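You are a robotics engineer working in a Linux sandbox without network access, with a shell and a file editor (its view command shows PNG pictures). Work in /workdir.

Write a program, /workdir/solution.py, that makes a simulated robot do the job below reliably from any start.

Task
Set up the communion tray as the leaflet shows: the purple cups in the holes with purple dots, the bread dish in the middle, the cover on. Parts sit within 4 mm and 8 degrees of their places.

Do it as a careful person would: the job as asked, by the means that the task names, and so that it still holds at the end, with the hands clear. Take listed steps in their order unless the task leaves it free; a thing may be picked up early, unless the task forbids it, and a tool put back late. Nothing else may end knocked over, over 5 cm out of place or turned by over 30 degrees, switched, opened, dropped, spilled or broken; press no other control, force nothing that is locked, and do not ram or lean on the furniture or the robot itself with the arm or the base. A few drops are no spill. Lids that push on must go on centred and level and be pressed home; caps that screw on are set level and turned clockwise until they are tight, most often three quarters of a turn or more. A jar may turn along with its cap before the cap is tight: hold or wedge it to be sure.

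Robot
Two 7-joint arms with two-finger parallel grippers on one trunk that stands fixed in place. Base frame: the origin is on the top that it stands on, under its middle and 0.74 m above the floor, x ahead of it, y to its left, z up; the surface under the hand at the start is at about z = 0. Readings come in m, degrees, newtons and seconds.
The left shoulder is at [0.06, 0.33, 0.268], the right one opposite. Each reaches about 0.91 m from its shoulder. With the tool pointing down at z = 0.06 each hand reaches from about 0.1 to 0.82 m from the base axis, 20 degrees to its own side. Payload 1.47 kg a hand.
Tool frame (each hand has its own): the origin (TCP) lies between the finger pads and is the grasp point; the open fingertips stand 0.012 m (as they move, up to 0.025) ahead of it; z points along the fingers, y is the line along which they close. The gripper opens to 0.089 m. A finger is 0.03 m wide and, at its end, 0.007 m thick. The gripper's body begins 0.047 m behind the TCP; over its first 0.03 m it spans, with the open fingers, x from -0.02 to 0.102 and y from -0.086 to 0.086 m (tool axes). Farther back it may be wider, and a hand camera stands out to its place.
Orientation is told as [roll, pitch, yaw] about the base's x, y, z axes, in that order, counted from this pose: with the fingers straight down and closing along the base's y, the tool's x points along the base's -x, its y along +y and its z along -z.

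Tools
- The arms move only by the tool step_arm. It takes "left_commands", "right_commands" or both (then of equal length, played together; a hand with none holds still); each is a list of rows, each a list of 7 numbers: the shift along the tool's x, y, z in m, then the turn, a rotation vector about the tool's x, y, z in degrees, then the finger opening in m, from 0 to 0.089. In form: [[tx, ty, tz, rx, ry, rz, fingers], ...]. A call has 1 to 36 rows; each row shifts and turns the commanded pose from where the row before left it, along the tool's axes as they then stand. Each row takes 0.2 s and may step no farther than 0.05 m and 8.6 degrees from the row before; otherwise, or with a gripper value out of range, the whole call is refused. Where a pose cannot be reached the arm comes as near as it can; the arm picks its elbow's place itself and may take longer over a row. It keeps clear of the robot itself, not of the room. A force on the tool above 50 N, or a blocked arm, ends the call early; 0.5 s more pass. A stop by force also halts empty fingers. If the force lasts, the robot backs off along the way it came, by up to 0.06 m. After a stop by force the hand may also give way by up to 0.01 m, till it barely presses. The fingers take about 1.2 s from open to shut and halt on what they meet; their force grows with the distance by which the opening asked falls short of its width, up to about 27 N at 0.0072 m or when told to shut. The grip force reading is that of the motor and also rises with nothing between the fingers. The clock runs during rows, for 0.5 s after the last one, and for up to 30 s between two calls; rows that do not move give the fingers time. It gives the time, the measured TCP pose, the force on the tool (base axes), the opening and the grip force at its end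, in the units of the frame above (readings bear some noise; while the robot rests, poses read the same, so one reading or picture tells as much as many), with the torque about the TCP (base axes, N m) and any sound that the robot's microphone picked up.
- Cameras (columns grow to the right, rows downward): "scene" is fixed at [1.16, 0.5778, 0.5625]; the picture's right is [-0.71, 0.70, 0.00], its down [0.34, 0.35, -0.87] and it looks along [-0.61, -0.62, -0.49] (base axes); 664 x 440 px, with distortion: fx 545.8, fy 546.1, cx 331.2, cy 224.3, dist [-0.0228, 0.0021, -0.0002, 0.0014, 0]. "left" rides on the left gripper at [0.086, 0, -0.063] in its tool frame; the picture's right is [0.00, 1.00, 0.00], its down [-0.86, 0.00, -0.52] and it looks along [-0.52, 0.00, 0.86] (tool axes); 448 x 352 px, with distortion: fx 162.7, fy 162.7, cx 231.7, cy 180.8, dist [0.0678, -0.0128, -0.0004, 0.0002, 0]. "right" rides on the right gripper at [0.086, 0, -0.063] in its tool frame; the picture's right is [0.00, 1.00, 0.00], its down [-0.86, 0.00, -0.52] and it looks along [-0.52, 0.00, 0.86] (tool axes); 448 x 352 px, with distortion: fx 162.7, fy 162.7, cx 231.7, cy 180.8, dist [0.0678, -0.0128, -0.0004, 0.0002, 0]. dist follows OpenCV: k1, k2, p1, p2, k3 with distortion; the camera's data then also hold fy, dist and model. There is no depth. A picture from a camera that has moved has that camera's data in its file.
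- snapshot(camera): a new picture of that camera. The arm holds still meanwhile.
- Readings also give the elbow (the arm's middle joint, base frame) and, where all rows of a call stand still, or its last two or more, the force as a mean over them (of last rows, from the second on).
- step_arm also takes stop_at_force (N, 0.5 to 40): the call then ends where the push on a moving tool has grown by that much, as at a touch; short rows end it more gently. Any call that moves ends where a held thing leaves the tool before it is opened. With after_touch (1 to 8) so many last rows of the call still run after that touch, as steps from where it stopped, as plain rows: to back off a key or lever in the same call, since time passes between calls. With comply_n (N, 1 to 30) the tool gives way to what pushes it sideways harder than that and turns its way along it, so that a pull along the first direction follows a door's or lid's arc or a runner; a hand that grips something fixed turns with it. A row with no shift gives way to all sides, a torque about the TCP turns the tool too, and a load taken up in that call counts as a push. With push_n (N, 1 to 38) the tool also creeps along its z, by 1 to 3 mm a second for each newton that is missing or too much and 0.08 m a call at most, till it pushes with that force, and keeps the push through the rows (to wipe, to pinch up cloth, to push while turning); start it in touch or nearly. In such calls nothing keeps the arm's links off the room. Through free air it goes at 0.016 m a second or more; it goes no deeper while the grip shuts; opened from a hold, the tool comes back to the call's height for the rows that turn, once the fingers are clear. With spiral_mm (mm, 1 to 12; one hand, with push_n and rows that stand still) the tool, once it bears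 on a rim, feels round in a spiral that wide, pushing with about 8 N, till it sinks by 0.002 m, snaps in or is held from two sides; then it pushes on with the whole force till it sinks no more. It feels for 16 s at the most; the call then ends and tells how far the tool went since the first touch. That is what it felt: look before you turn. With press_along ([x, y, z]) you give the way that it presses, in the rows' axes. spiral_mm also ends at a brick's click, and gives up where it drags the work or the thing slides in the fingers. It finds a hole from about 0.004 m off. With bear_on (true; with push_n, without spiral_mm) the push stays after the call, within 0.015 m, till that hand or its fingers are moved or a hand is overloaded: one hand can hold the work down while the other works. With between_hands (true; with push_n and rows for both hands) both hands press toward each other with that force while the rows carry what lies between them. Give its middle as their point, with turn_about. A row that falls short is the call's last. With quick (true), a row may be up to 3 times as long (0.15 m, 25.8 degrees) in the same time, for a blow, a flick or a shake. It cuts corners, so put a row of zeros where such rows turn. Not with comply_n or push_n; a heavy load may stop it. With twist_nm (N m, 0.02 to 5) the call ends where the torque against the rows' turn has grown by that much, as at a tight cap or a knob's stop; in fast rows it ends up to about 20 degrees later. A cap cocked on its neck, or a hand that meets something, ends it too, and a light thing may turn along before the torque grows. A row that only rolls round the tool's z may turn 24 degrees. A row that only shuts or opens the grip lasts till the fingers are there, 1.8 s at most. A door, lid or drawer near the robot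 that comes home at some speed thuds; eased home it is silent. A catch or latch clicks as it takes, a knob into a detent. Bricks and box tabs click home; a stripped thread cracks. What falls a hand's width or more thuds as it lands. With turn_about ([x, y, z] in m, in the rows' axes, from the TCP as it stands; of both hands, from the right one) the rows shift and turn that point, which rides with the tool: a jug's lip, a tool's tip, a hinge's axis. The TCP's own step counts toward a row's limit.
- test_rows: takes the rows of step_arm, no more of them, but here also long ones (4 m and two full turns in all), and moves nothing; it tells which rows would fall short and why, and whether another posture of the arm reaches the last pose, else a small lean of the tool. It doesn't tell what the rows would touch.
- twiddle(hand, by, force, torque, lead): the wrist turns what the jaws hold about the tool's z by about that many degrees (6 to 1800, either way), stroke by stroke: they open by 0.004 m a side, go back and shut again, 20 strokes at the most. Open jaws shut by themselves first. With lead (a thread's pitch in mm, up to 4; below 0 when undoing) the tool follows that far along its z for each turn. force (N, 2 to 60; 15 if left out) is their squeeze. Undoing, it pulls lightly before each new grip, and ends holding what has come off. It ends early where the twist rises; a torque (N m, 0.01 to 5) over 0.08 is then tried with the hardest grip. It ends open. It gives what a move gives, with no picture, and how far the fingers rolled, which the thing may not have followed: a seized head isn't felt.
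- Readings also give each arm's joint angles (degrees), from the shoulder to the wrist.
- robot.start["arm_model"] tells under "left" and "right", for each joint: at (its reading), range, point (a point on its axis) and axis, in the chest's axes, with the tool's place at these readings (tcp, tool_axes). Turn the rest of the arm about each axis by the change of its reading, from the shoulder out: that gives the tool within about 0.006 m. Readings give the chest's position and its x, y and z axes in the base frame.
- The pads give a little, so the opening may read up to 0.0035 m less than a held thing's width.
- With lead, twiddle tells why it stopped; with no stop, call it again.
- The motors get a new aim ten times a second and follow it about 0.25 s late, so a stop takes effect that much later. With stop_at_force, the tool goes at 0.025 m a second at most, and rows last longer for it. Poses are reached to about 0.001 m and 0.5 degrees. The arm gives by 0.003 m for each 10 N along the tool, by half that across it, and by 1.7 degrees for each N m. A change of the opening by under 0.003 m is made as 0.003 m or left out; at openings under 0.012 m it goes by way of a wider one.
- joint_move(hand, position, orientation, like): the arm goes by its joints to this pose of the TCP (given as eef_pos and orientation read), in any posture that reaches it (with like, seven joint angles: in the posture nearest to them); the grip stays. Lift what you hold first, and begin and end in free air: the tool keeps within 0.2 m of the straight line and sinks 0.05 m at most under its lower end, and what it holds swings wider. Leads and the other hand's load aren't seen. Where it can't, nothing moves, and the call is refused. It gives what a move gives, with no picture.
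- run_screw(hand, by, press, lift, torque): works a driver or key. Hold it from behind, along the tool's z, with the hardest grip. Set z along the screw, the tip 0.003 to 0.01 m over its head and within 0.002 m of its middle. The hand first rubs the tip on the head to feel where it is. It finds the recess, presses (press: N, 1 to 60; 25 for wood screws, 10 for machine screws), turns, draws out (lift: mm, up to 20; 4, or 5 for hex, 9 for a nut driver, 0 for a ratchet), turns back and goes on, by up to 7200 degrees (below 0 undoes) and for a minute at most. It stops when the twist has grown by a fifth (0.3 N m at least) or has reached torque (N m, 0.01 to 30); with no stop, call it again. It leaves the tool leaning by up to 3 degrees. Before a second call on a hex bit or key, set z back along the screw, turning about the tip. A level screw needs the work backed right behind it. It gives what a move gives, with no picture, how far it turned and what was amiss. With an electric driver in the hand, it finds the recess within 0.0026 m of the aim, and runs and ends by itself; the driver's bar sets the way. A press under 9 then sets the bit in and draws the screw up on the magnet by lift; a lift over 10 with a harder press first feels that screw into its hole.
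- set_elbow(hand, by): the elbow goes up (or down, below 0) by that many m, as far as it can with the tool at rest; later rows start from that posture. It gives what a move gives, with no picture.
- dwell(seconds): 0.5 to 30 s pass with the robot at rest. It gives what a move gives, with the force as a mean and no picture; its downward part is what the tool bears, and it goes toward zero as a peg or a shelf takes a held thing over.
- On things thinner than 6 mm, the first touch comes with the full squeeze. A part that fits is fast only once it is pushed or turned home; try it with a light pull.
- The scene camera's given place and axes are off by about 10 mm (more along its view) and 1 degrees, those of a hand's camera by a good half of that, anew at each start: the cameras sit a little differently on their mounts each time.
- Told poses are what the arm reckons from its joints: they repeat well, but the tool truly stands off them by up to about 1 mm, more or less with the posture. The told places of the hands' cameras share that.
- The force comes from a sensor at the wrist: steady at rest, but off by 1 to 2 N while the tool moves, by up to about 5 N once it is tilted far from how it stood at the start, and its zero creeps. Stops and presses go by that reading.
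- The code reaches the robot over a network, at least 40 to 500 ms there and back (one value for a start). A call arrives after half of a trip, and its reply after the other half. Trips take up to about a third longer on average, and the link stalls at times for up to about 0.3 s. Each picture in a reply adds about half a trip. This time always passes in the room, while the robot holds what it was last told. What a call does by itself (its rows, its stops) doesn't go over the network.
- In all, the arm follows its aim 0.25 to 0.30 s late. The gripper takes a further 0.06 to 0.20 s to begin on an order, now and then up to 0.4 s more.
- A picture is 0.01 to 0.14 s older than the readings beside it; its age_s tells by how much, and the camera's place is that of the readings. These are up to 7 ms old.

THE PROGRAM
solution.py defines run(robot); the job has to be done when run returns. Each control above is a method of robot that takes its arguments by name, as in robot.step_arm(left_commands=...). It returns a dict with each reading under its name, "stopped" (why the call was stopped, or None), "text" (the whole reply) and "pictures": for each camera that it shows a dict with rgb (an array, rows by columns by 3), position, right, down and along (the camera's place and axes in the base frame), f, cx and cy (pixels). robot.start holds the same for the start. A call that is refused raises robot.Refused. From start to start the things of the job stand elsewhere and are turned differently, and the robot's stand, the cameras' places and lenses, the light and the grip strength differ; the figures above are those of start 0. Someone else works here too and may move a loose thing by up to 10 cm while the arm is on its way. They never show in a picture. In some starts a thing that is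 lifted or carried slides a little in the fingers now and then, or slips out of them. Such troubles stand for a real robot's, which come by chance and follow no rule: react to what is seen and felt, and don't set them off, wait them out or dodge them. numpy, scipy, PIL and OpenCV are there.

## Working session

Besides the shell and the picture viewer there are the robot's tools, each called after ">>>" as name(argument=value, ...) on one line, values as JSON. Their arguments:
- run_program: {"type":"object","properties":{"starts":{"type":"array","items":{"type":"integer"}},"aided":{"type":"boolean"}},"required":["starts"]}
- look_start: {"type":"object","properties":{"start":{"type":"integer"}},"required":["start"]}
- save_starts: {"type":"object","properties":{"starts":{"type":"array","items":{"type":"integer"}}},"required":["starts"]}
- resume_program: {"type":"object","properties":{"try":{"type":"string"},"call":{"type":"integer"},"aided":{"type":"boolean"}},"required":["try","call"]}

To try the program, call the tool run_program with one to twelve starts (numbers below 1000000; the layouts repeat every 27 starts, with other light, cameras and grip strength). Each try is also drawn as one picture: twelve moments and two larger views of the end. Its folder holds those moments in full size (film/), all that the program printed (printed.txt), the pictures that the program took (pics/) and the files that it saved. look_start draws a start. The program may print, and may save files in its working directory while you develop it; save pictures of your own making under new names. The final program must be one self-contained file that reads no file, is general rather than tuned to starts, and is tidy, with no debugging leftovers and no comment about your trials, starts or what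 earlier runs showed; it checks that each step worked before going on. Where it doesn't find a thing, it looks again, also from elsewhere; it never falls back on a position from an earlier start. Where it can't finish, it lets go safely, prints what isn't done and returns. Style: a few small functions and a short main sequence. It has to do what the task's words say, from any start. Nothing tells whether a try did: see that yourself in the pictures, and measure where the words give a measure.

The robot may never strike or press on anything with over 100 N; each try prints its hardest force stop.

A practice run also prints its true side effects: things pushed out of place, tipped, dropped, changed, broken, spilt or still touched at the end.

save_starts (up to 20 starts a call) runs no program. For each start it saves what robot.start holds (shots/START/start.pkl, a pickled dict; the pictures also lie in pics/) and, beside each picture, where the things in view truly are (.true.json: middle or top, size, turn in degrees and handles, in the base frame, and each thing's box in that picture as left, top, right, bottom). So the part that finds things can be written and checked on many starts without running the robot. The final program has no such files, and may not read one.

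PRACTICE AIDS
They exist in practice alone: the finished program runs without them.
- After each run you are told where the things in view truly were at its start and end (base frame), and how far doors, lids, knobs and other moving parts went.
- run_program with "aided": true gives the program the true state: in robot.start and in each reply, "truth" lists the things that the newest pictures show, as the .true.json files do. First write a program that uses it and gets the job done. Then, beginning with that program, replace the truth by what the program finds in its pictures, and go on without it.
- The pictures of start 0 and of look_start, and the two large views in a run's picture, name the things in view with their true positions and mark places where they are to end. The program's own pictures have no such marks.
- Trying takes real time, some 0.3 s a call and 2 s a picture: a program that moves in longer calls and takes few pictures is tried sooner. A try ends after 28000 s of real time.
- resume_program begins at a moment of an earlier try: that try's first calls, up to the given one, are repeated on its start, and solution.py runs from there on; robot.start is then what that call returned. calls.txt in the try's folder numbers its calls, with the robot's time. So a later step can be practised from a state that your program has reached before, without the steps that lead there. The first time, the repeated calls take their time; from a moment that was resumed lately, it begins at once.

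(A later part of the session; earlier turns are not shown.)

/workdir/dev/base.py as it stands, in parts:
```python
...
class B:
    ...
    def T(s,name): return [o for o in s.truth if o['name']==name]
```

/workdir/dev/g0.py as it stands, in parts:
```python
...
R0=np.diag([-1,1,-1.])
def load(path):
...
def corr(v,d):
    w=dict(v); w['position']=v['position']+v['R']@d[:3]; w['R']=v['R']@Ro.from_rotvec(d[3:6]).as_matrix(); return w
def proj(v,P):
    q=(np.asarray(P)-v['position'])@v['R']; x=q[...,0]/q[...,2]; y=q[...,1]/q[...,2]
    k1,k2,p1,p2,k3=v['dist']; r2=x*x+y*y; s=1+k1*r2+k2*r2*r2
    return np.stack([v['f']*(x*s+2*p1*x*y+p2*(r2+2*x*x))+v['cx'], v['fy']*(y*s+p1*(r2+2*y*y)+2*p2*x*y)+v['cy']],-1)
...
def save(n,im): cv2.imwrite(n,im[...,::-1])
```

```bash
cd /workdir; cat runs/$(ls runs | tail -1)/printed.txt
```

```text
move l 1.2 at [0.4499 0.2997 0.3007] err [-0.1 -0.3  0.7] [-0.3 -0.  -0.1] F [0.0, -0.1, 0.1] gap 0.0887 0.0  
move r 3.2 at [ 0.4927 -0.2989  0.1396] err [-0.3 -0.9 -0.4] [ 0.1 -0.1 -0. ] F [0.0, 0.2, 0.4] gap 0.0887 0.1  
dwell r 4.4 at [ 0.4928 -0.2987  0.1397] err [-0.2 -0.7 -0.3] [0.  0.1 0. ] F [0.1, -0.1, 0.2] gap 0.0887 0.0  
dwell r 5.7 at [ 0.4929 -0.2987  0.1397] err [-0.1 -0.7 -0.3] [0.  0.1 0. ] F [-0.2, 0.0, 0.0] gap 0.0887 0.0  
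move r 8.3 at [ 0.4626 -0.2986  0.0801] err [-0.4 -0.6  0.1] [-0.3 -0.2  0. ] F [-0.4, 0.3, 0.2] gap 0.0887 0.1  
dwell r 9.4 at [ 0.4627 -0.2986  0.0802] err [-0.3 -0.6  0.2] [-0.3 -0.2  0.2] F [-0.4, 0.0, 0.0] gap 0.0887 0.1  
dwell r 10.7 at [ 0.4627 -0.2986  0.0802] err [-0.3 -0.6  0.2] [-0.3 -0.2  0.2] F [-0.2, -0.1, 0.2] gap 0.0887 0.1  
move r 13.3 at [ 0.4624 -0.2987  0.0995] err [-0.6 -0.7 -0.5] [-0.   0.1  0.2] F [-0.7, 0.2, -1.2] gap 0.0887 0.2  
dwell r 14.5 at [ 0.463  -0.2982  0.1002] err [ 0.  -0.2  0.2] [-0.1  0.1  0.1] F [-0.6, 0.3, -1.1] gap 0.0887 0.0  
dwell r 15.7 at [ 0.463  -0.2982  0.1003] err [ 0.  -0.2  0.3] [-0.1  0.1  0.1] F [-0.5, 0.4, -1.2] gap 0.0887 0.0  
move r 18.2 at [ 0.4329 -0.2986  0.1402] err [-0.1 -0.6  0.2] [ 0.1  0.  -0.3] F [-0.2, 0.0, 0.1] gap 0.0887 0.1  
dwell r 19.4 at [ 0.4329 -0.2986  0.14  ] err [-0.1 -0.6  0. ] [ 0.1  0.  -0.1] F [-0.1, -0.1, 0.0] gap 0.0887 0.0  
dwell r 20.6 at [ 0.4329 -0.2986  0.14  ] err [-0.1 -0.6  0. ] [ 0.1  0.  -0.1] F [-0.2, -0.1, 0.2] gap 0.0887 0.1  
move r 23.3 at [ 0.4495 -0.2735  0.09  ] err [0.6 0.1 0.3] [-0.1  0.   0.1] F [-0.5, -0.4, -0.1] gap 0.0887 0.0  
dwell r 24.4 at [ 0.4495 -0.2737  0.0898] err [ 0.6 -0.1  0.1] [ 0.  -0.1 -0. ] F [-0.5, -0.4, -0.1] gap 0.0887 0.1  
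dwell r 25.6 at [ 0.4495 -0.2737  0.0898] err [ 0.6 -0.1  0.1] [ 0.  -0.1 -0. ] F [-0.4, -0.6, 0.0] gap 0.0887 0.0  
move r 28.2 at [ 0.4631 -0.2981  0.0701] err [ 0.1 -0.1  0.1] [ 0.1  0.1 -0.1] F [-0.4, -0.4, -0.1] gap 0.0887 0.0  
dwell r 29.5 at [ 0.4631 -0.2978  0.0702] err [0.1 0.2 0.2] [ 0.1  0.  -0.2] F [-0.2, -0.2, 0.1] gap 0.0887 0.1  
dwell r 30.6 at [ 0.4631 -0.2978  0.0702] err [0.1 0.2 0.2] [ 0.1  0.  -0.2] F [-0.2, -0.3, 0.1] gap 0.0887 0.0  
move r 34.0 at [ 0.4629 -0.2983  0.0703] err [-0.1 -0.3  0.3] [ 0.1 -0.   0.2] F [-0.3, -0.1, 0.1] gap 0.0887 0.0  
dwell r 35.2 at [ 0.4632 -0.2981  0.0702] err [ 0.2 -0.1  0.2] [0.  0.  0.1] F [-0.3, -0.1, 0.1] gap 0.0887 0.1  
dwell r 36.4 at [ 0.4632 -0.2981  0.0702] err [ 0.2 -0.1  0.2] [0.  0.  0.1] F [-0.2, -0.2, 0.1] gap 0.0887 0.0  
move r 38.1 at [ 0.463  -0.2978  0.0598] err [ 0.   0.2 -0.2] [0.  0.1 0.1] F [-0.1, 0.1, 0.1] gap 0.0699 0.0  
move r 40.5 at [ 0.4633 -0.2978  0.0276] err [ 0.3  0.2 27.6] [0.  0.  0.1] F [-0.1, 0.0, 0.7] gap 0.0699 0.7 stopped in row 2 (right hand): the force on the tool changed by as much as was asked; the commanded pose now lies on the row's line, as far along as the tool got 
clock: 40.5
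left_eef_pos: [0.45, 0.2998, 0.3004]
left_orientation: [-0.2, 0.1, 19.8]
left_ft_force: [-0.1, 0.0, 0.2]
left_torque: [0.01, -0.02, 0.01]
left_finger_gap: 0.0887
left_finger_force: 0.1
left_joint angles: [65.1, -28.8, -49.2, 121.5, -21.6, 79.0, -136.3]
left_elbow: [0.0491, 0.4481, 0.5411
move r 41.4 at [ 0.4627 -0.2978  0.0322] err [-0.6  0.  -0.4] [0.  0.  0.1] F [-0.2, 0.2, 0.0] gap 0.0699 0.1  
move r 44.1 at [ 0.4629 -0.2977  0.0323] err [-0.4  0.1 -0.3] [0.1 0.1 0.1] F [0.2, -0.5, 0.3] gap 0.0539 27.7  
move r 45.9 at [ 0.4629 -0.2979  0.0976] err [-0.4 -0.1  0. ] [ 0.1 -0.   0.1] F [-0.1, -0.1, -1.5] gap 0.0539 26.9  
dwell r 47.0 at [ 0.4629 -0.298   0.0976] err [-0.4 -0.2  0. ] [ 0.1 -0.   0.1] F [0.0, -0.4, -1.7] gap 0.0539 27.5  
[{'name': 'cup insert', 'centre': [0.463, -0.298, 0.081], 'size': [0.186, 0.186, 0.019], 'yaw': 90.0, 'tilt': 0, 'foot_top_z': [0.071, 0.091]}]
move r 50.0 at [ 0.5286 -0.0106  0.0888] err [-0.4  0.4 -1.2] [ 0.1 -0.   0.1] F [-0.2, -0.1, -1.7] gap 0.0539 27.5  
dwell r 51.2 at [ 0.5287 -0.0108  0.089 ] err [-0.3  0.2 -1. ] [ 0.1 -0.   0.1] F [-0.3, -0.2, -1.7] gap 0.0539 27.4  
[{'name': 'cup insert', 'centre': [0.529, -0.011, 0.072], 'size': [0.186, 0.186, 0.019], 'yaw': 90.0, 'tilt': 0, 'foot_top_z': [0.063, 0.082]}]
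move r 53.2 at [ 0.5289 -0.0105  0.0643] err [ 0.2  0.3 -0.7] [0.1 0.1 0.1] F [-0.5, -0.5, -1.8] gap 0.0539 27.6  
move r 55.1 at [ 0.5288 -0.0114  0.0443] err [ 0.1 -0.6 24.3] [0.1 0.1 0.1] F [-0.3, -0.2, -1.6] gap 0.0539 27.5 stopped in row 2 (right hand): the force on the tool changed by as much as was asked; the commanded pose now lies on the row's line, as far along as the tool got 
clock: 55.1
left_eef_pos: [0.45, 0.2998, 0.3004]
left_orientation: [-0.2, 0.1, 19.8]
left_ft_force: [-0.1, 0.0, 0.3]
left_torque: [0.01, -0.02, 0.01]
left_finger_gap: 0.0887
left_finger_force: 0.0
left_joint angles: [65.1, -28.8, -49.2, 121.5, -21.6, 79.0, -136.3]
left_elbow: [0.0491, 0.4481, 0.5411
dwell r 56.3 at [ 0.5281 -0.0105  0.0442] err [-0.7  0.9 -0.1] [-0.1 -0.1 -0. ] F [-0.6, -0.5, -0.1] gap 0.0539 27.5  
move r 58.0 at [ 0.5276 -0.0098  0.044 ] err [-0.5  0.7 -0.2] [ 0.1 -0.   0.1] F [-0.1, 0.1, 0.1] gap 0.0696 0.0  
move r 59.5 at [ 0.5278 -0.0104  0.1042] err [-0.3  0.1  0. ] [ 0.1 -0.   0.1] F [0.0, -0.1, 0.1] gap 0.0696 0.1  
[{'name': 'cup insert', 'centre': [0.528, -0.011, 0.027], 'size': [0.186, 0.186, 0.019], 'yaw': 90.0, 'tilt': 0, 'foot_top_z': [0.018, 0.037]}] [{'name': 'communion tray', 'centre': [0.529, -0.011, 0.014], 'size': [0.195, 0.195, 0.028], 'yaw': 99.0, 'tilt': 0, 'foot_top_z': [0.0, 0.028]}]
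move r 62.8 at [ 0.6644 -0.2649  0.1092] err [-0.6  0.1 -0.8] [ 0.1 -0.2 -0.2] F [-0.1, 0.1, 0.1] gap 0.0455 0.0  
move r 64.6 at [ 0.6636 -0.2653  0.0537] err [-1.4 -0.3 -1.3] [ 0.1 -0.2 -0.2] F [0.1, -0.2, -0.1] gap 0.0455 0.1  
move r 67.6 at [ 0.6636 -0.2654  0.0541] err [-1.4 -0.4 -0.9] [ 0.1 -0.2 -0.2] F [0.2, 0.0, 0.0] gap 0.0316 17.5  
move r 69.5 at [ 0.664  -0.2647  0.1093] err [-1.   0.3 -0.7] [ 0.1 -0.2 -0.2] F [0.0, 0.0, -0.3] gap 0.0316 17.4  
[{'name': 'communion cup', 'centre': [0.664, -0.265, 0.08], 'size': [0.032, 0.032, 0.038], 'yaw': 90.0, 'tilt': 0, 'foot_top_z': [0.061, 0.099]}]
move r 72.2 at [ 0.5982 -0.0109  0.1092] err [ 0.2  0.1 -0.8] [-0.1 -0.  -0.2] F [0.1, 0.3, -0.1] gap 0.0316 17.3  
move r 73.9 at [ 0.5981 -0.011   0.079 ] err [ 0.1  0.  -1. ] [-0.1 -0.  -0.1] F [-0.3, 0.1, 0.1] gap 0.0316 17.5  
[{'name': 'communion cup', 'centre': [0.598, -0.011, 0.05], 'size': [0.032, 0.032, 0.038], 'yaw': 45.0, 'tilt': 0, 'foot_top_z': [0.031, 0.07]}] [ 0.598 -0.011]
move r 76.7 at [ 0.5983 -0.0107  0.0522] err [ 0.3  0.3 12.2] [-0.1 -0.1 -0.2] F [-0.2, -0.1, 0.6] gap 0.0316 17.3 stopped in row 1 (right hand): the force on the tool changed by as much as was asked; the commanded pose now lies on the row's line, as far along as the tool got 
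clock: 76.7
left_eef_pos: [0.4501, 0.2998, 0.3004]
left_orientation: [-0.2, 0.1, 19.8]
left_ft_force: [-0.2, -0.1, 0.1]
left_torque: [0.03, -0.03, 0.02]
left_finger_gap: 0.0887
left_finger_force: 0.0
left_joint angles: [65.1, -28.8, -49.2, 121.5, -21.6, 79.0, -136.3]
left_elbow: [0.0489, 0.447, 0.54
dwell r 77.9 at [ 0.5983 -0.0107  0.0522] err [0. 0. 0.] [0. 0. 0.] F [-0.3, -0.1, 0.4] gap 0.0316 17.5  
move r 79.6 at [ 0.5983 -0.0107  0.0521] err [ 0.   0.  -0.1] [-0.1 -0.  -0.2] F [-0.2, -0.1, 0.0] gap 0.0423 0.1  
move r 81.1 at [ 0.5979 -0.0106  0.1122] err [-0.4  0.1  0. ] [-0.1 -0.  -0.2] F [0.1, -0.1, -0.2] gap 0.0423 0.0  
[{'name': 'communion cup', 'centre': [0.598, -0.011, 0.023], 'size': [0.032, 0.032, 0.038], 'yaw': 45.0, 'tilt': 0, 'foot_top_z': [0.004, 0.042]}] [ 0.598 -0.011]
move r 83.7 at [ 0.6885 -0.1954  0.11  ] err [-0.5 -0.4  0. ] [-0.2  0.1 -0.1] F [0.0, 0.0, -0.3] gap 0.0464 0.1  
move r 85.5 at [ 0.6887 -0.1949  0.0541] err [-0.3  0.1 -0.9] [-0.3  0.1 -0.2] F [-0.1, 0.0, 0.3] gap 0.0464 0.0  
move r 88.7 at [ 0.6887 -0.1949  0.0545] err [-0.3  0.1 -0.5] [-0.2  0.1 -0.2] F [-0.1, 0.0, 0.3] gap 0.0296 18.1  
move r 90.5 at [ 0.6883 -0.1953  0.1094] err [-0.7 -0.3 -0.6] [-0.3  0.1 -0.2] F [0.0, 0.1, -0.1] gap 0.0296 17.6  
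[{'name': 'communion cup', 'centre': [0.689, -0.195, 0.08], 'size': [0.032, 0.032, 0.038], 'yaw': -160.0, 'tilt': 0, 'foot_top_z': [0.061, 0.099]}]
move r 93.9 at [ 0.5883 -0.0464  0.1101] err [-0.3 -0.4  0.1] [-0.1 -0.1  0. ] F [0.2, -0.3, 0.0] gap 0.0296 17.4  
move r 95.5 at [ 0.5883 -0.0462  0.0791] err [-0.3 -0.2 -0.9] [-0.1 -0.1  0.1] F [-0.1, 0.1, -0.1] gap 0.0296 17.5  
[{'name': 'communion cup', 'centre': [0.588, -0.046, 0.05], 'size': [0.032, 0.032, 0.038], 'yaw': 125.0, 'tilt': 0, 'foot_top_z': [0.031, 0.069]}] [ 0.5886 -0.046 ]
move r 98.3 at [ 0.5882 -0.0466  0.0525] err [-0.4 -0.6 12.5] [-0.1 -0.1  0. ] F [0.1, -0.5, 0.9] gap 0.0296 17.5 stopped in row 1 (right hand): the force on the tool changed by as much as was asked; the commanded pose now lies on the row's line, as far along as the tool got 
clock: 98.3
left_eef_pos: [0.4501, 0.2997, 0.3004]
left_orientation: [-0.2, 0.1, 19.8]
left_ft_force: [-0.3, -0.1, 0.3]
left_torque: [0.02, -0.05, 0.01]
left_finger_gap: 0.0887
left_finger_force: 0.1
left_joint angles: [65.1, -28.8, -49.2, 121.5, -21.5, 79.0, -136.3]
left_elbow: [0.049, 0.4471, 0.54
dwell r 99.5 at [ 0.5882 -0.0463  0.0525] err [0.  0.3 0. ] [-0.   0.   0.1] F [0.1, -0.5, 0.5] gap 0.0296 17.2  
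move r 101.2 at [ 0.5888 -0.0455  0.0525] err [0.6 0.8 0. ] [-0.1 -0.1  0.1] F [0.0, -0.1, -0.1] gap 0.0415 0.0  
move r 102.8 at [ 0.5879 -0.0458  0.1123] err [-0.3  0.5 -0.2] [-0.1 -0.1  0.1] F [0.0, -0.2, -0.1] gap 0.0415 0.1  
[{'name': 'communion cup', 'centre': [0.598, -0.011, 0.023], 'size': [0.032, 0.032, 0.038], 'yaw': 45.0, 'tilt': 0, 'foot_top_z': [0.004, 0.042]}, {'name': 'communion cup', 'centre': [0.588, -0.046, 0.023], 'size': [0.032, 0.032, 0.038], 'yaw': 125.0, 'tilt': 0, 'foot_top_z': [0.004, 0.042]}] [ 0.5886 -0.046 ]
move r 106.2 at [ 0.6104 -0.3292  0.1109] err [0.4 0.8 0.9] [-0.   0.1 -0.3] F [0.0, -0.4, -0.1] gap 0.0455 0.1  
move r 108.0 at [ 0.61   -0.3291  0.0559] err [0.  0.9 0.9] [-0.   0.1 -0.3] F [0.3, -0.3, -0.2] gap 0.0455 0.1  
move r 111.0 at [ 0.61   -0.3292  0.0561] err [0.  0.8 1.1] [-0.   0.1 -0.3] F [0.4, -0.3, 0.3] gap 0.0296 27.9  
move r 112.8 at [ 0.6109 -0.3294  0.1114] err [0.9 0.6 1.4] [-0.   0.1 -0.3] F [0.0, -0.2, -0.1] gap 0.0296 27.6  
[{'name': 'communion cup', 'centre': [0.611, -0.33, 0.08], 'size': [0.032, 0.032, 0.038], 'yaw': 66.0, 'tilt': 0, 'foot_top_z': [0.061, 0.099]}]
move r 117.0 at [ 0.5634 -0.0712  0.1099] err [ 0.4  0.4 -0.1] [0.  0.  0.1] F [0.2, -0.3, 0.1] gap 0.0293 28.2  
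move r 118.6 at [ 0.5631 -0.0704  0.0803] err [0.1 1.2 0.3] [0.  0.  0.1] F [0.0, -0.1, -0.2] gap 0.0293 27.8  
[{'name': 'communion cup', 'centre': [0.564, -0.072, 0.051], 'size': [0.032, 0.032, 0.038], 'yaw': -38.0, 'tilt': 6, 'foot_top_z': [0.03, 0.072]}] [ 0.563  -0.0716]
move r 121.4 at [ 0.5639 -0.0713  0.0537] err [ 0.9  0.3 13.7] [0.  0.  0.1] F [-0.3, -0.3, 0.9] gap 0.0293 28.2 stopped in row 1 (right hand): the force on the tool changed by as much as was asked; the commanded pose now lies on the row's line, as far along as the tool got 
clock: 121.4
left_eef_pos: [0.4501, 0.2997, 0.3004]
left_orientation: [-0.2, 0.1, 19.8]
left_ft_force: [-0.5, 0.1, 0.4]
left_torque: [-0.01, -0.08, 0.01]
left_finger_gap: 0.0887
left_finger_force: 0.1
left_joint angles: [65.0, -28.8, -49.2, 121.5, -21.5, 79.0, -136.3]
left_elbow: [0.049, 0.4471, 0.5
dwell r 122.6 at [ 0.5635 -0.0706  0.0537] err [-0.4  0.7  0. ] [0. 0. 0.] F [0.2, -0.2, 0.4] gap 0.0293 27.9  
move r 124.3 at [ 0.5635 -0.0706  0.0536] err [ 0.   0.  -0.1] [0.  0.  0.1] F [0.0, -0.4, 0.2] gap 0.042 0.1  
move r 125.9 at [ 0.5633 -0.0705  0.1135] err [-0.2  0.1 -0.2] [-0.1  0.   0.1] F [-0.1, -0.1, 0.2] gap 0.042 0.1  
[{'name': 'communion cup', 'centre': [0.598, -0.011, 0.023], 'size': [0.032, 0.032, 0.038], 'yaw': 45.0, 'tilt': 0, 'foot_top_z': [0.004, 0.042]}, {'name': 'communion cup', 'centre': [0.588, -0.046, 0.023], 'size': [0.032, 0.032, 0.038], 'yaw': 125.0, 'tilt': 0, 'foot_top_z': [0.004, 0.042]}, {'name': 'communion cup', 'centre': [0.565, -0.073, 0.023], 'size': [0.032, 0.032, 0.038], 'yaw': -37.0, 'tilt': 0, 'foot_top_z': [0.004, 0.042]}] [ 0.563  -0.0716]
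```

```bash
cd /workdir; cat > dev/sheet.py <<'EOF'
import cv2,numpy as np,glob,sys
run=sys.argv[1]; a,b=int(sys.argv[2]),int(sys.argv[3]); cols=int(sys.argv[4]) if len(sys.argv)>4 else 4
fs=[f for f in sorted(glob.glob(f'/workdir/runs/{run}*/pics/*.png')) if 'scene' not in f and '/000' not in f]
print(len(fs))
s=4/cols
ims=[]
for i,f in list(enumerate(fs))[a:b]:
    im=cv2.resize(cv2.imread(f),None,fx=s,fy=s,interpolation=cv2.INTER_CUBIC)
    cv2.putText(im,f'{i} '+f.split('/')[-1],(4,16),0,0.55,(0,255,255),1); ims.append(im)
while len(ims)%cols: ims.append(ims[0]*0)
cv2.imwrite('/workdir/v/a.png',np.vstack([np.hstack(ims[k:k+cols]) for k in range(0,len(ims),cols)]))
EOF
python3 dev/sheet.py 006 0 16; cp v/a.png v/b.png;  python3 dev/sheet.py 006 16 32
```

```text
32
32
```

View /workdir/v/b.png

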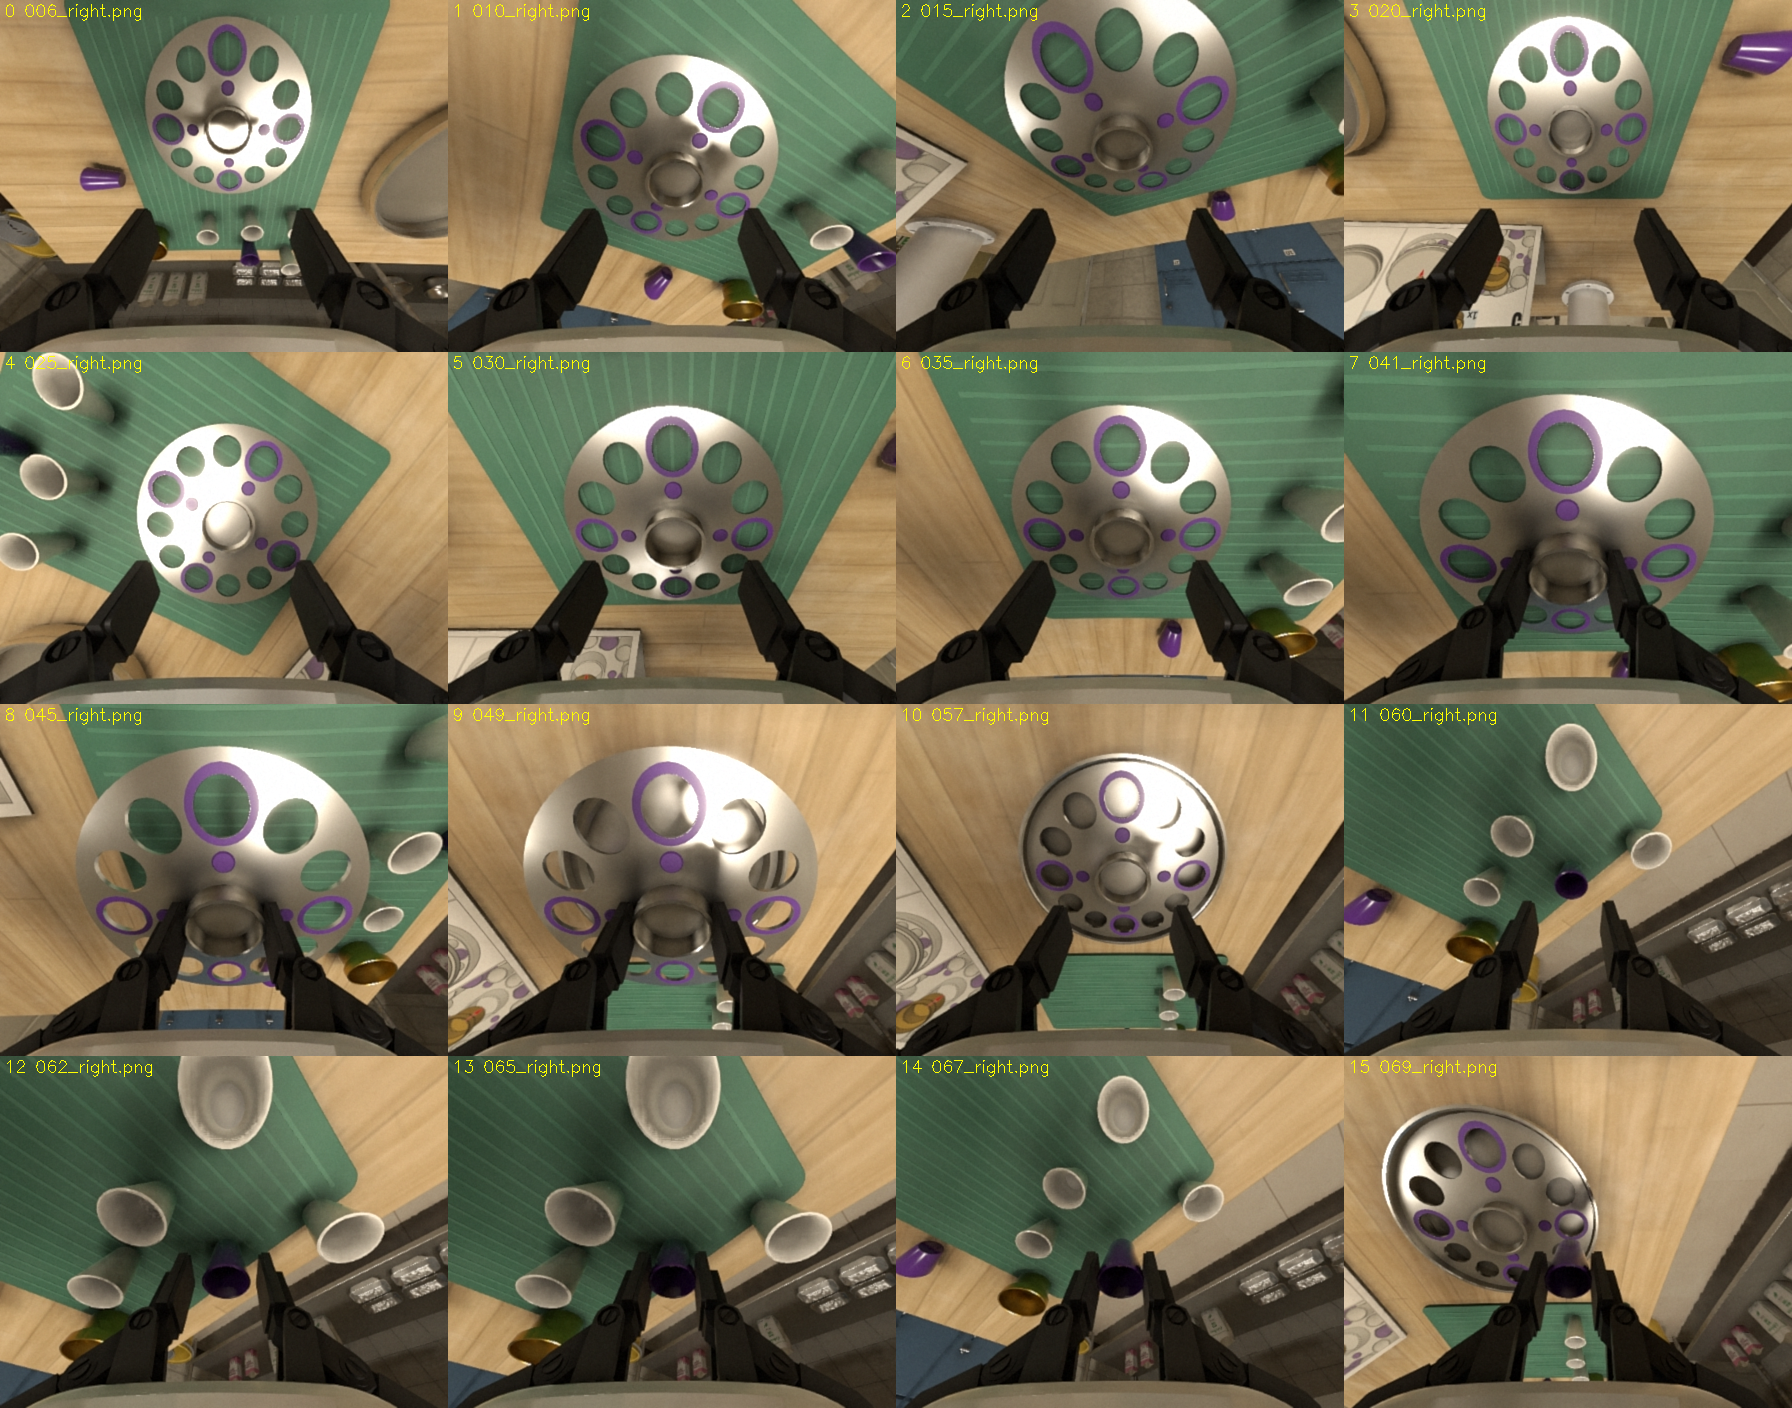

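View /workdir/v/a.png

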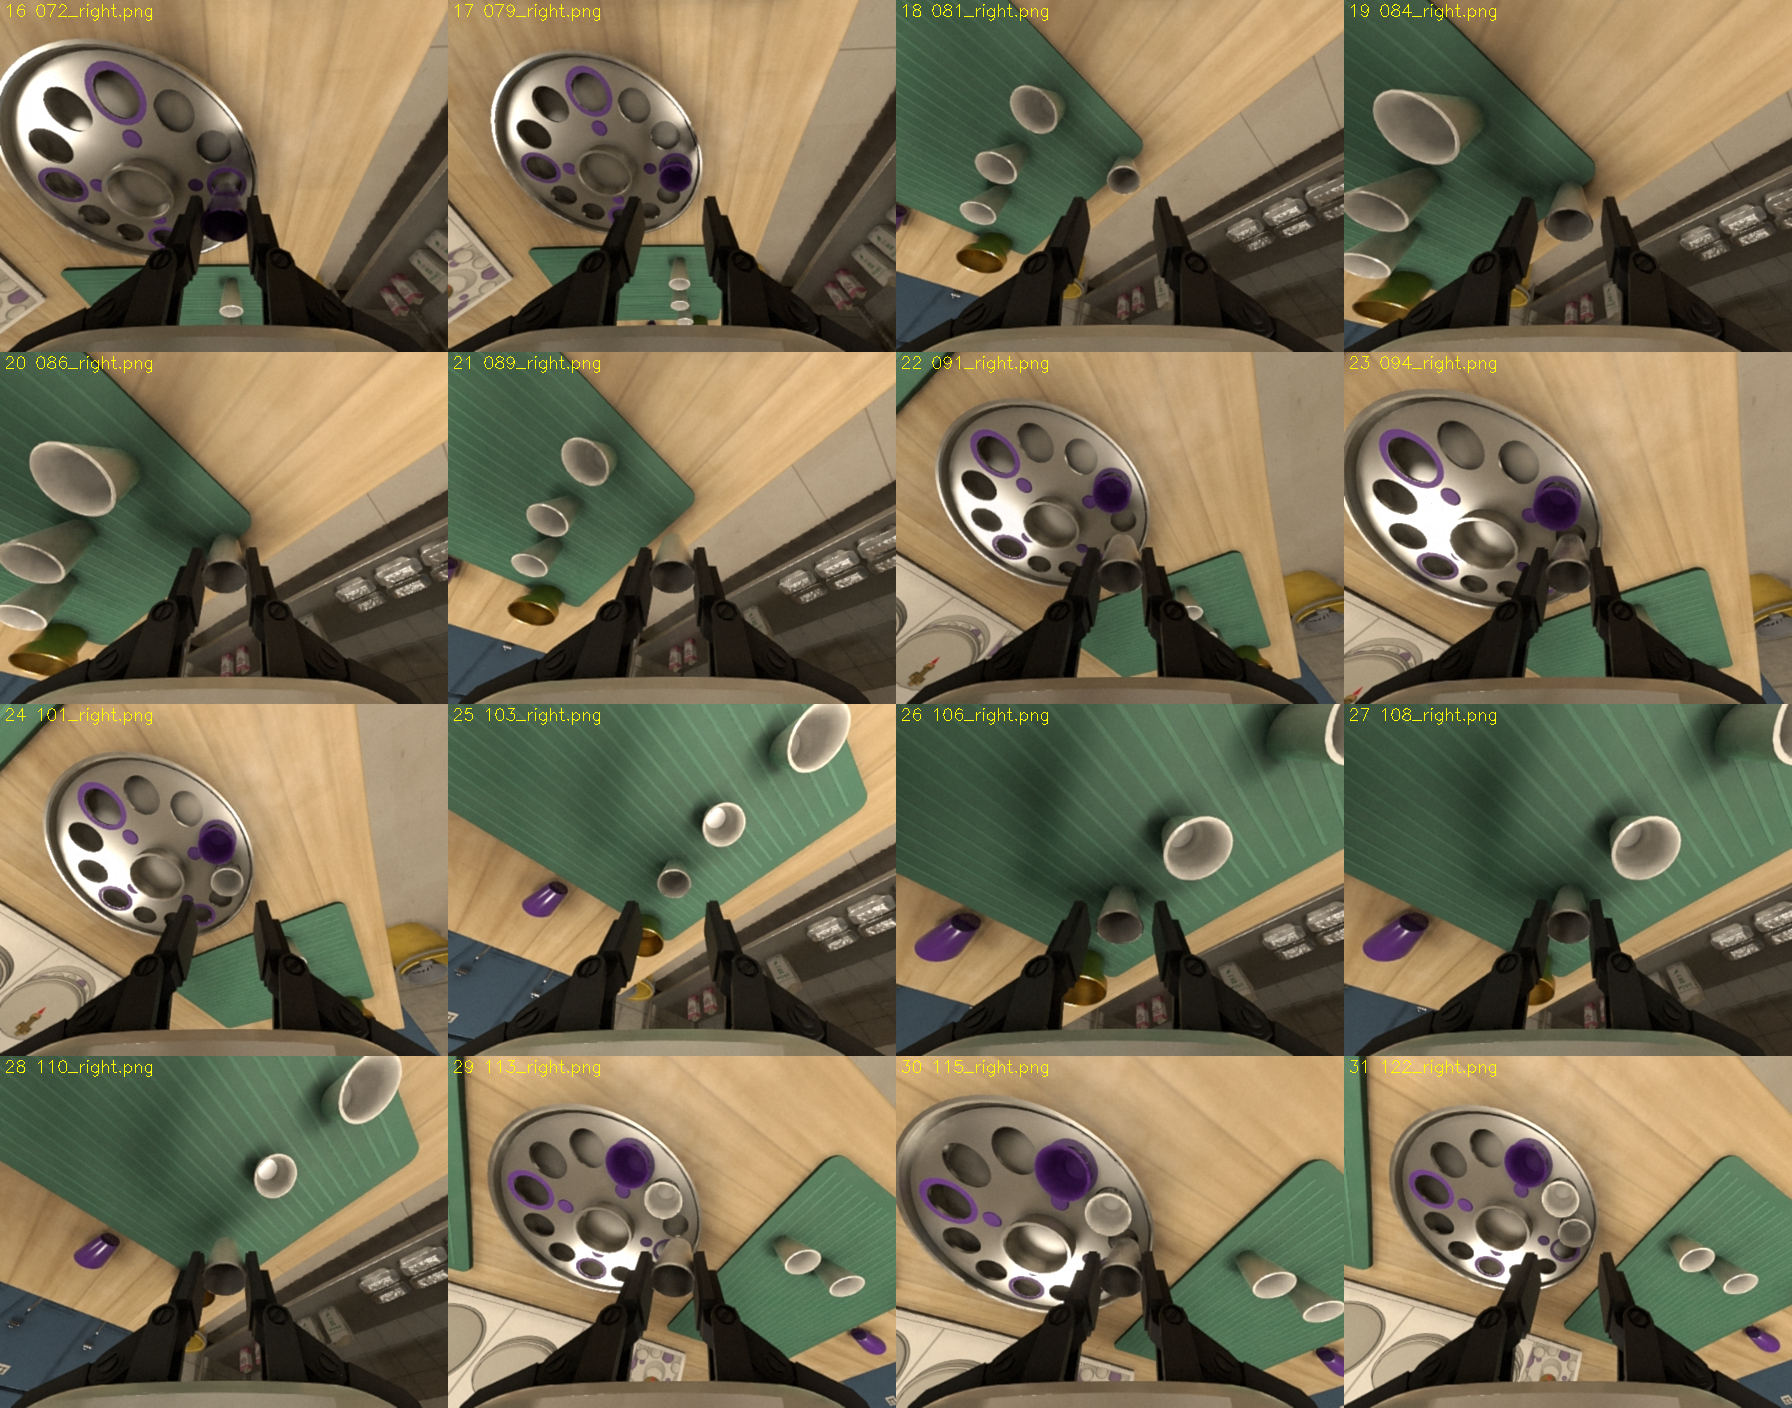

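```bash
cd /workdir/dev; cat > t1.py <<'EOF'
from g0 import *
V=load('../runs/006_start1/log.pkl')
for v in V:
    if v['cam']=='scene': continue
    s=v['st'];h=v['cam']
    R=Ro.from_euler('xyz',s[h+'_orientation'],degrees=True).as_matrix()@R0
    print(R.T@(v['position']-s[h+'_eef_pos']),np.degrees(Ro.from_matrix(R.T@v['R']).as_rotvec()).round(2),s[h+'_orientation'],v['age_s'])
EOF
python3 t1.py
cat > t2.py <<'EOF'
from g0 import *
V=[v for v in load('../runs/006_start1/log.pkl') if v['cam']=='right'][:7]
def circ(c,r,z,n):
    a=np.arange(n)*2*np.pi/n; u=np.stack([np.cos(a),np.sin(a),0*a],1)
    return np.array([c[0],c[1],z])+r*u,u
def model(g):
    x,y,yaw,R,rh,rr,Rd,rd,Ro_,z=g; P=[];N=[];K=[]
    for k in range(12):
        a=yaw+k*np.pi/6; u=np.array([np.cos(a),np.sin(a)])
        L=[(R,rh,0)] if k%3 else [(R,rr,1),(Rd,rd,2)]
        for RR,r,kk in L:
            p,n=circ([x,y]+RR*u,r,z,24);P.append(p);N.append(n);K+=[kk]*24
    p,n=circ([x,y],Ro_,z,96);P.append(p);N.append(n);K+=[3]*96
    return np.vstack(P),np.vstack(N),np.array(K)
def edges(v,P,N,rng):
    uv=proj(v,P); T=np.cross([0,0,1],N); t=proj(v,P+1e-4*T)-uv; t/=np.linalg.norm(t,axis=1)[:,None]; n=np.stack([t[:,1],-t[:,0]],1)
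    s=np.arange(-rng-1,rng+1.01,0.25); q=(uv[:,None]+s[None,:,None]*n[:,None]).astype(np.float32)
    im=cv2.GaussianBlur(v['rgb'].astype(np.float32),(0,0),0.7)
    pr=cv2.remap(im,q[...,0],q[...,1],cv2.INTER_CUBIC)
    d=np.linalg.norm(pr[:,4:]-pr[:,:-4],axis=2); s=s[2:-2]
    i=d.argmax(1); ok=(i>0)&(i<len(s)-1)&(d.max(1)>5)&(uv[:,1]>2)&(uv[:,1]<205)
    return uv+s[i][:,None]*n,n,ok
g=np.array([.463,-.298,0,.07,.0135,.018,.0423,.0065,.093,.009]); d=np.zeros(6)
for rng in [8,6,4,3,2,2,2]:
    P,N,K=model(g); E=[edges(corr(v,d),P,N,rng) for v in V]
    def res(x):
        gg=g.copy(); gg[:3]=x[6:9]
        if rng<=3: gg[3:9]=x[9:15]; gg[9]=x[15]
        P,_,_=model(gg)
        return np.concatenate([((proj(corr(v,x[:6]),P)-e)*n).sum(1)[ok] for v,(e,n,ok) in zip(V,E)])
    r=least_squares(res,np.r_[d,g],loss='cauchy',f_scale=rng/4,x_scale=.001)
    d=r.x[:6]; g=r.x[6:]; print(rng,d*1000,g*1000,np.median(abs(r.fun)),len(r.fun))
np.save('d1.npy',d)
EOF
python3 t2.py
```

```text
[ 0.0857  0.0008 -0.0631] [-24.3  -24.41  87.57] [0.0, -0.1, 0.0] 0.051
[ 0.0866  0.0006 -0.0628] [-24.43 -24.46  87.59] [-0.3, 0.2, -59.8] 0.048
[ 0.0871  0.0001 -0.0632] [-24.39 -24.44  87.58] [-0.1, -20.1, -119.9] 0.049
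[ 0.0867 -0.0005 -0.0628] [-24.47 -24.43  87.61] [0.1, 0.0, 179.9] 0.019
[ 0.0861 -0.0004 -0.0632] [-24.43 -24.41  87.6 ] [0.0, 20.1, 120.0] 0.04
[ 0.0865 -0.0003 -0.0629] [-24.47 -24.43  87.61] [0.1, 0.0, 179.8] 0.047
[ 0.0868  0.0004 -0.0628] [-24.48 -24.47  87.64] [0.0, 0.0, -89.9] 0.036
[ 0.0865  0.0006 -0.0629] [-24.39 -24.41  87.62] [0.1, -0.1, -89.9] 0.051
[ 0.0867  0.0006 -0.063 ] [-24.44 -24.51  87.58] [0.1, 0.0, -89.9] 0.042
[ 0.0869  0.0004 -0.0631] [-24.43 -24.5   87.6 ] [0.1, 0.0, -89.9] 0.034
[ 0.0867  0.0006 -0.0629] [-24.42 -24.51  87.57] [0.1, 0.0, -89.9] 0.033
[ 0.0866  0.0003 -0.0627] [-24.41 -24.46  87.62] [0.1, 0.2, -45.2] 0.042
[ 0.0863  0.0008 -0.0632] [-24.41 -24.47  87.61] [0.1, 0.2, -45.2] 0.034
[ 0.0863  0.0009 -0.063 ] [-24.41 -24.46  87.62] [0.1, 0.2, -45.2] 0.025
[ 0.0864  0.0006 -0.0625] [-24.41 -24.44  87.62] [0.1, 0.2, -45.2] 0.038
[ 0.0867  0.0005 -0.0629] [-24.36 -24.43  87.56] [-0.1, 0.0, -90.2] 0.019
[ 0.0864  0.0005 -0.063 ] [-24.35 -24.45  87.64] [-0.1, 0.0, -90.1] 0.025
[ 0.0864  0.0003 -0.0634] [-24.37 -24.42  87.52] [-0.1, 0.0, -90.2] 0.045
[ 0.0864  0.0007 -0.0629] [-24.32 -24.49  87.61] [-0.2, -0.1, -45.1] 0.032
[ 0.0862  0.0006 -0.0633] [-24.4  -24.39  87.56] [-0.3, -0.1, -45.2] 0.028
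[ 0.0862  0.0008 -0.0631] [-24.34 -24.46  87.54] [-0.2, -0.1, -45.2] 0.02
[ 0.0864  0.0008 -0.0631] [-24.38 -24.39  87.58] [-0.3, -0.1, -45.2] 0.042
[ 0.087   0.0003 -0.063 ] [-24.42 -24.47  87.5 ] [-0.1, 0.1, -120.0] 0.031
[ 0.0869  0.     -0.0632] [-24.44 -24.48  87.62] [-0.1, 0.1, -119.9] 0.03
[ 0.0866  0.0003 -0.063 ] [-24.42 -24.5   87.61] [-0.1, 0.1, -119.9] 0.037
[ 0.0862  0.0005 -0.0632] [-24.34 -24.41  87.56] [0.0, -0.1, -45.3] 0.022
[ 0.0862  0.0006 -0.0633] [-24.35 -24.42  87.59] [0.0, -0.1, -45.3] 0.025
[ 0.0862  0.0006 -0.0633] [-24.34 -24.43  87.59] [0.0, -0.1, -45.3] 0.039
[ 0.0862  0.0008 -0.0628] [-24.39 -24.43  87.6 ] [0.0, -0.1, -45.3] 0.019
[ 0.0869 -0.0002 -0.0629] [-24.42 -24.47  87.6 ] [0.0, 0.0, -149.9] 0.025
[ 0.0869  0.0002 -0.0632] [-24.41 -24.43  87.6 ] [0.0, 0.0, -149.9] 0.024
[ 0.0868 -0.0003 -0.063 ] [-24.5  -24.4   87.63] [-0.1, 0.0, -149.9] 0.041
8 [ -2.7091  -2.3977  -3.7955 -46.4121  28.1388   7.3778] [ 463.0099 -297.7077    1.3678   70.       13.5      18.       42.3       6.5      93.        9.    ] 2.7577826904229727 2032
6 [  4.1903   4.7332  -0.1085 -17.277    3.779    0.9343] [ 463.2276 -297.4418    3.1206   70.       13.5      18.       42.3       6.5      93.        9.    ] 0.4532832621998142 2461
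4 [  5.2057   5.5604   0.6412 -12.388   -1.1649   1.4176] [ 463.2292 -297.4097    0.7187   70.       13.5      18.       42.3       6.5      93.        9.    ] 0.3205315002203798 2617
3 [  5.2515   5.7677   1.2875 -10.9984  -1.7661   2.4719] [ 463.2162 -297.4303   -0.2425   69.7979   13.7637   17.8881   41.8408    6.8437   92.5252    9.0686] 0.19165551042789233 2624
2 [  5.2615   5.6996   1.2582 -11.37    -1.8445   2.457 ] [ 463.2172 -297.4209   -0.2483   69.8079   13.7733   17.9128   41.8499    6.8586   92.5365    9.0569] 0.23634521396908365 2668
2 [  5.2081   5.6837   1.3105 -11.3278  -1.5083   2.3063] [ 463.2122 -297.4343    0.0694   69.8052   13.7737   17.8973   41.8473    6.8539   92.5244    9.0214] 0.24096896782879734 2670
2 [  5.222    5.696    1.2783 -11.2915  -1.5974   2.3921] [ 463.2191 -297.4225   -0.0852   69.8091   13.774    17.9156   41.8473    6.8569   92.5336    9.0406] 0.24042983779481364 2670
```

```bash
cd /workdir/dev; cat >> t2.py <<'EOF'
P,N,K=model(g); E=[edges(corr(v,d),P,N,1.5) for v in V]
def alt(v):
    s=v['st']; R=Ro.from_euler('xyz',s['right_orientation'],degrees=True).as_matrix()@R0
    w=dict(v); w['position']=np.array(s['right_eef_pos'])+R@[.0863,0,-.063]; return w
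for name,f,intr in [('told',lambda v:v,0),('tool',alt,0),('told+intr',lambda v:v,1),('tool+intr',alt,1)]:
    def res(x):
        P,_,_=model(x[6:16]); out=[]
        for v,(e,n,ok) in zip(V,E):
            w=corr(f(v),x[:6])
            if intr: w['f']=w['f']*(1+x[16]); w['fy']=w['fy']*(1+x[16]); w['cx']+=x[17]*160; w['cy']+=x[18]*160; w['dist']=w['dist']+[x[19],0,0,0,0]
            out.append(((proj(w,P)-e)*n).sum(1)[ok])
        return np.concatenate(out)
    r=least_squares(res,np.r_[d,g,[0]*4*intr],loss='cauchy',f_scale=.4,x_scale=.001)
    print(name,r.x*1000,np.median(abs(r.fun)),r.cost)
# per view residual
for v,(e,n,ok) in zip(V,E):
    r=least_squares(lambda x:((proj(corr(v,d),P+[x[0],x[1],x[2]])-e)*n).sum(1)[ok],[0,0,0],loss='cauchy',f_scale=.4,x_scale=.001); print(r.x*1000,np.median(abs(r.fun)))
EOF
python3 t2.py | tail -11
```

```text
told+intr [   5.1411    5.4676    1.4018  -10.2465   -3.0066    2.119   463.1966 -297.4303   -0.0285   69.9048   13.7968   17.9473   41.9022    6.8706   92.6613    8.9346   -0.9378   -2.3622   -2.4325
   -0.0108] 0.21234826108558816 71.63885831215465
tool+intr [   5.1696    5.6577    1.2873  -10.7729   -2.7657    1.8519  462.8336 -297.9824    0.2551   69.8487   13.7882   17.9295   41.8679    6.8682   92.6052    9.3914   -1.1572   -2.6786   -1.9737
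   -0.7891] 0.16412222728441503 68.03952538012653
[0.1098 0.0726 0.0129] 0.1500272173476086
[-0.1016  0.0263 -0.1456] 0.14450875892123488
[0.0035 0.0877 0.0006] 0.1714665048633218
[-0.0244  0.0398 -0.0313] 0.2204136760098072
[ 0.1839 -0.0837  0.2744] 0.20280987793361116
[-0.1006 -0.1794  0.0891] 0.16897565455487165
[-0.0095 -0.0636  0.0085] 0.17124636514377428
```

```bash
cd /workdir/dev; cat > core.py <<'EOF'
import cv2
import numpy as np
from scipy import ndimage
from scipy.optimize import least_squares
from scipy.spatial.transform import Rotation

UP = np.array([0.0, 0.0, 1.0])
DOWN_TOOL = np.diag([-1.0, 1.0, -1.0])


def unit(v):
    return v / np.maximum(np.linalg.norm(v, axis=-1, keepdims=True), 1e-12)


def heading(degrees):
    a = np.radians(degrees)
    return np.stack([np.cos(a), np.sin(a), 0 * a], -1)


def spin(rotvec):
    return Rotation.from_rotvec(rotvec).as_matrix()


def swing(axis):
    """Rotation vector of the shortest turn that takes the vertical to this axis."""
    across = np.cross(UP, axis)
    return unit(across + [1e-9, 0, 0]) * np.arctan2(np.linalg.norm(across), axis[2])


def tool_axes(yaw, lean=(0, 0, 0)):
    return spin(lean) @ spin(UP * np.radians(yaw)) @ DOWN_TOOL


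def at_height(point, z):
    return np.array([point[0], point[1], z])


class Arm:
    def __init__(self, robot, state, name):
        self.robot, self.state, self.name = robot, state, name
        self.side = 1 if name == "left" else -1
        self.aim, self.aim_axes, self.opening = self.pos, self.axes, 0.089

    @property
    def pos(self):
        return np.array(self.state[self.name + "_eef_pos"])

    @property
    def axes(self):
        angles = self.state[self.name + "_orientation"]
        return Rotation.from_euler("xyz", angles, degrees=True).as_matrix() @ DOWN_TOOL

    @property
    def gap(self):
        return self.state[self.name + "_finger_gap"]

    def yaw_and_lean(self, axes):
        lean = swing(-axes[:, 2])
        level = spin(-lean) @ axes @ DOWN_TOOL
        yaw = np.degrees(np.arctan2(level[1, 0], level[0, 0]))
        return self.side * ((self.side * yaw + 30) % 360 - 30), lean

    def rows(self, pos, axes, opening):
        (yaw0, lean0), (yaw1, lean1) = self.yaw_and_lean(self.aim_axes), self.yaw_and_lean(axes)
        turn = np.hypot(yaw1 - yaw0, 1.1 * np.degrees(np.linalg.norm(lean1 - lean0)))
        count = int(max(np.linalg.norm(pos - self.aim) / 0.04, turn / 7.5)) + 1
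        rows, before = [], self.aim_axes
        for share in np.arange(1, count + 1) / count:
            after = tool_axes(yaw0 + share * (yaw1 - yaw0), lean0 + share * (lean1 - lean0))
            turn = Rotation.from_matrix(before.T @ after).as_rotvec(degrees=True)
            rows.append([*map(float, before.T @ (pos - self.aim) / count), *map(float, turn), float(opening)])
            before = after
        return rows

    def move(self, pos, axes, opening=None):
        self.opening = self.opening if opening is None else opening
        pos = np.array(pos, float)
        rows = self.rows(pos, axes, self.opening)
        for i in range(0, len(rows), 36):
            self.state.update(self.robot.step_arm(**{self.name + "_commands": rows[i:i + 36]}))
        self.aim, self.aim_axes = pos, axes
        print(self.name[0],self.state['clock'],pos.round(3),round(self.yaw_and_lean(axes)[0]),'err',((self.pos-pos)*1000).round(1),self.state[self.name+'_joint angles'],self.state['stopped'] or '')
EOF
cat > log.py <<'EOF'


import pickle as _pk
class _Log:
    def __init__(s, robot):
        s.r = robot; s.start = robot.start; s.Refused = robot.Refused; s.log = [('start', {}, robot.start)]
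    def __getattr__(s, name):
        def call(**k):
            out = getattr(s.r, name)(**k); s.log.append((name, k, out)); return out
        return call
_run = run
def run(robot):
    L = _Log(robot)
    try:
        _run(L)
    finally:
        _pk.dump(L.log, open('log.pkl', 'wb'))
EOF
cat > exp.py <<'EOF'

def run(robot):
    st=dict(robot.start); L,R=Arm(robot,st,'left'),Arm(robot,st,'right')
    T={}
    for o in st['truth']: T.setdefault(o['name'],[]).append(o)
    def look(a,pt,dist,yaw,tilt=0):
        ax=tool_axes(yaw)@spin([0,np.radians(tilt),0])
        a.move(np.array(pt)-ax@[0.07,0,dist-0.063],ax)
        robot.snapshot(camera=a.name)
    for a in (L,R): a.move([0.45,a.side*0.42,0.27],tool_axes(a.side*30))
    for a in (R,L):
        for x,y in [(.42,.42),(.57,.42),(.72,.42),(.72,.2),(.57,.2),(.42,.2)]:
            look(a,[x,a.side*y,0],0.26,a.side*180)
        if a is R:
            p=np.array(T['cup insert'][0]['centre'])
            for yaw,tilt,d in [(-210,15,.2),(-150,-15,.19),(-90,20,.19),(-40,0,.16)]:
                ax=tool_axes(yaw)@spin([0,np.radians(tilt),0])
                a.move(p-ax@[0.045,0,d-0.063],ax); robot.snapshot(camera='right')
            p=np.array(T['bread dish'][0]['centre'])
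            for yaw,tilt,d in [(-90,0,.15),(-90,25,.17),(-170,25,.17)]: look(a,p,d,yaw,tilt)
            p=np.array(T['communion tray'][0]['centre'])
            look(a,p-[0.03,0,0],.2,-180); look(a,p,.2,-90)
        else:
            p=np.array(T['tray cover'][0]['centre'])
            look(a,p,.2,180); look(a,p,.19,100,20); look(a,p,.19,220,20)
        a.move(at_height(a.aim,.25),tool_axes(a.side*150))
        a.move([0.45,a.side*0.42,0.27],tool_axes(a.side*150))
    # left hand on the insert, for calibration data
    R.move([0.4,-0.66,0.3],tool_axes(-90))
    p=np.array(T['communion tray'][0]['centre'])
    look(L,p,.2,180)
    robot.snapshot(camera='scene')
EOF
cat core.py exp.py log.py > ../solution.py
```

```text
(no output)
```

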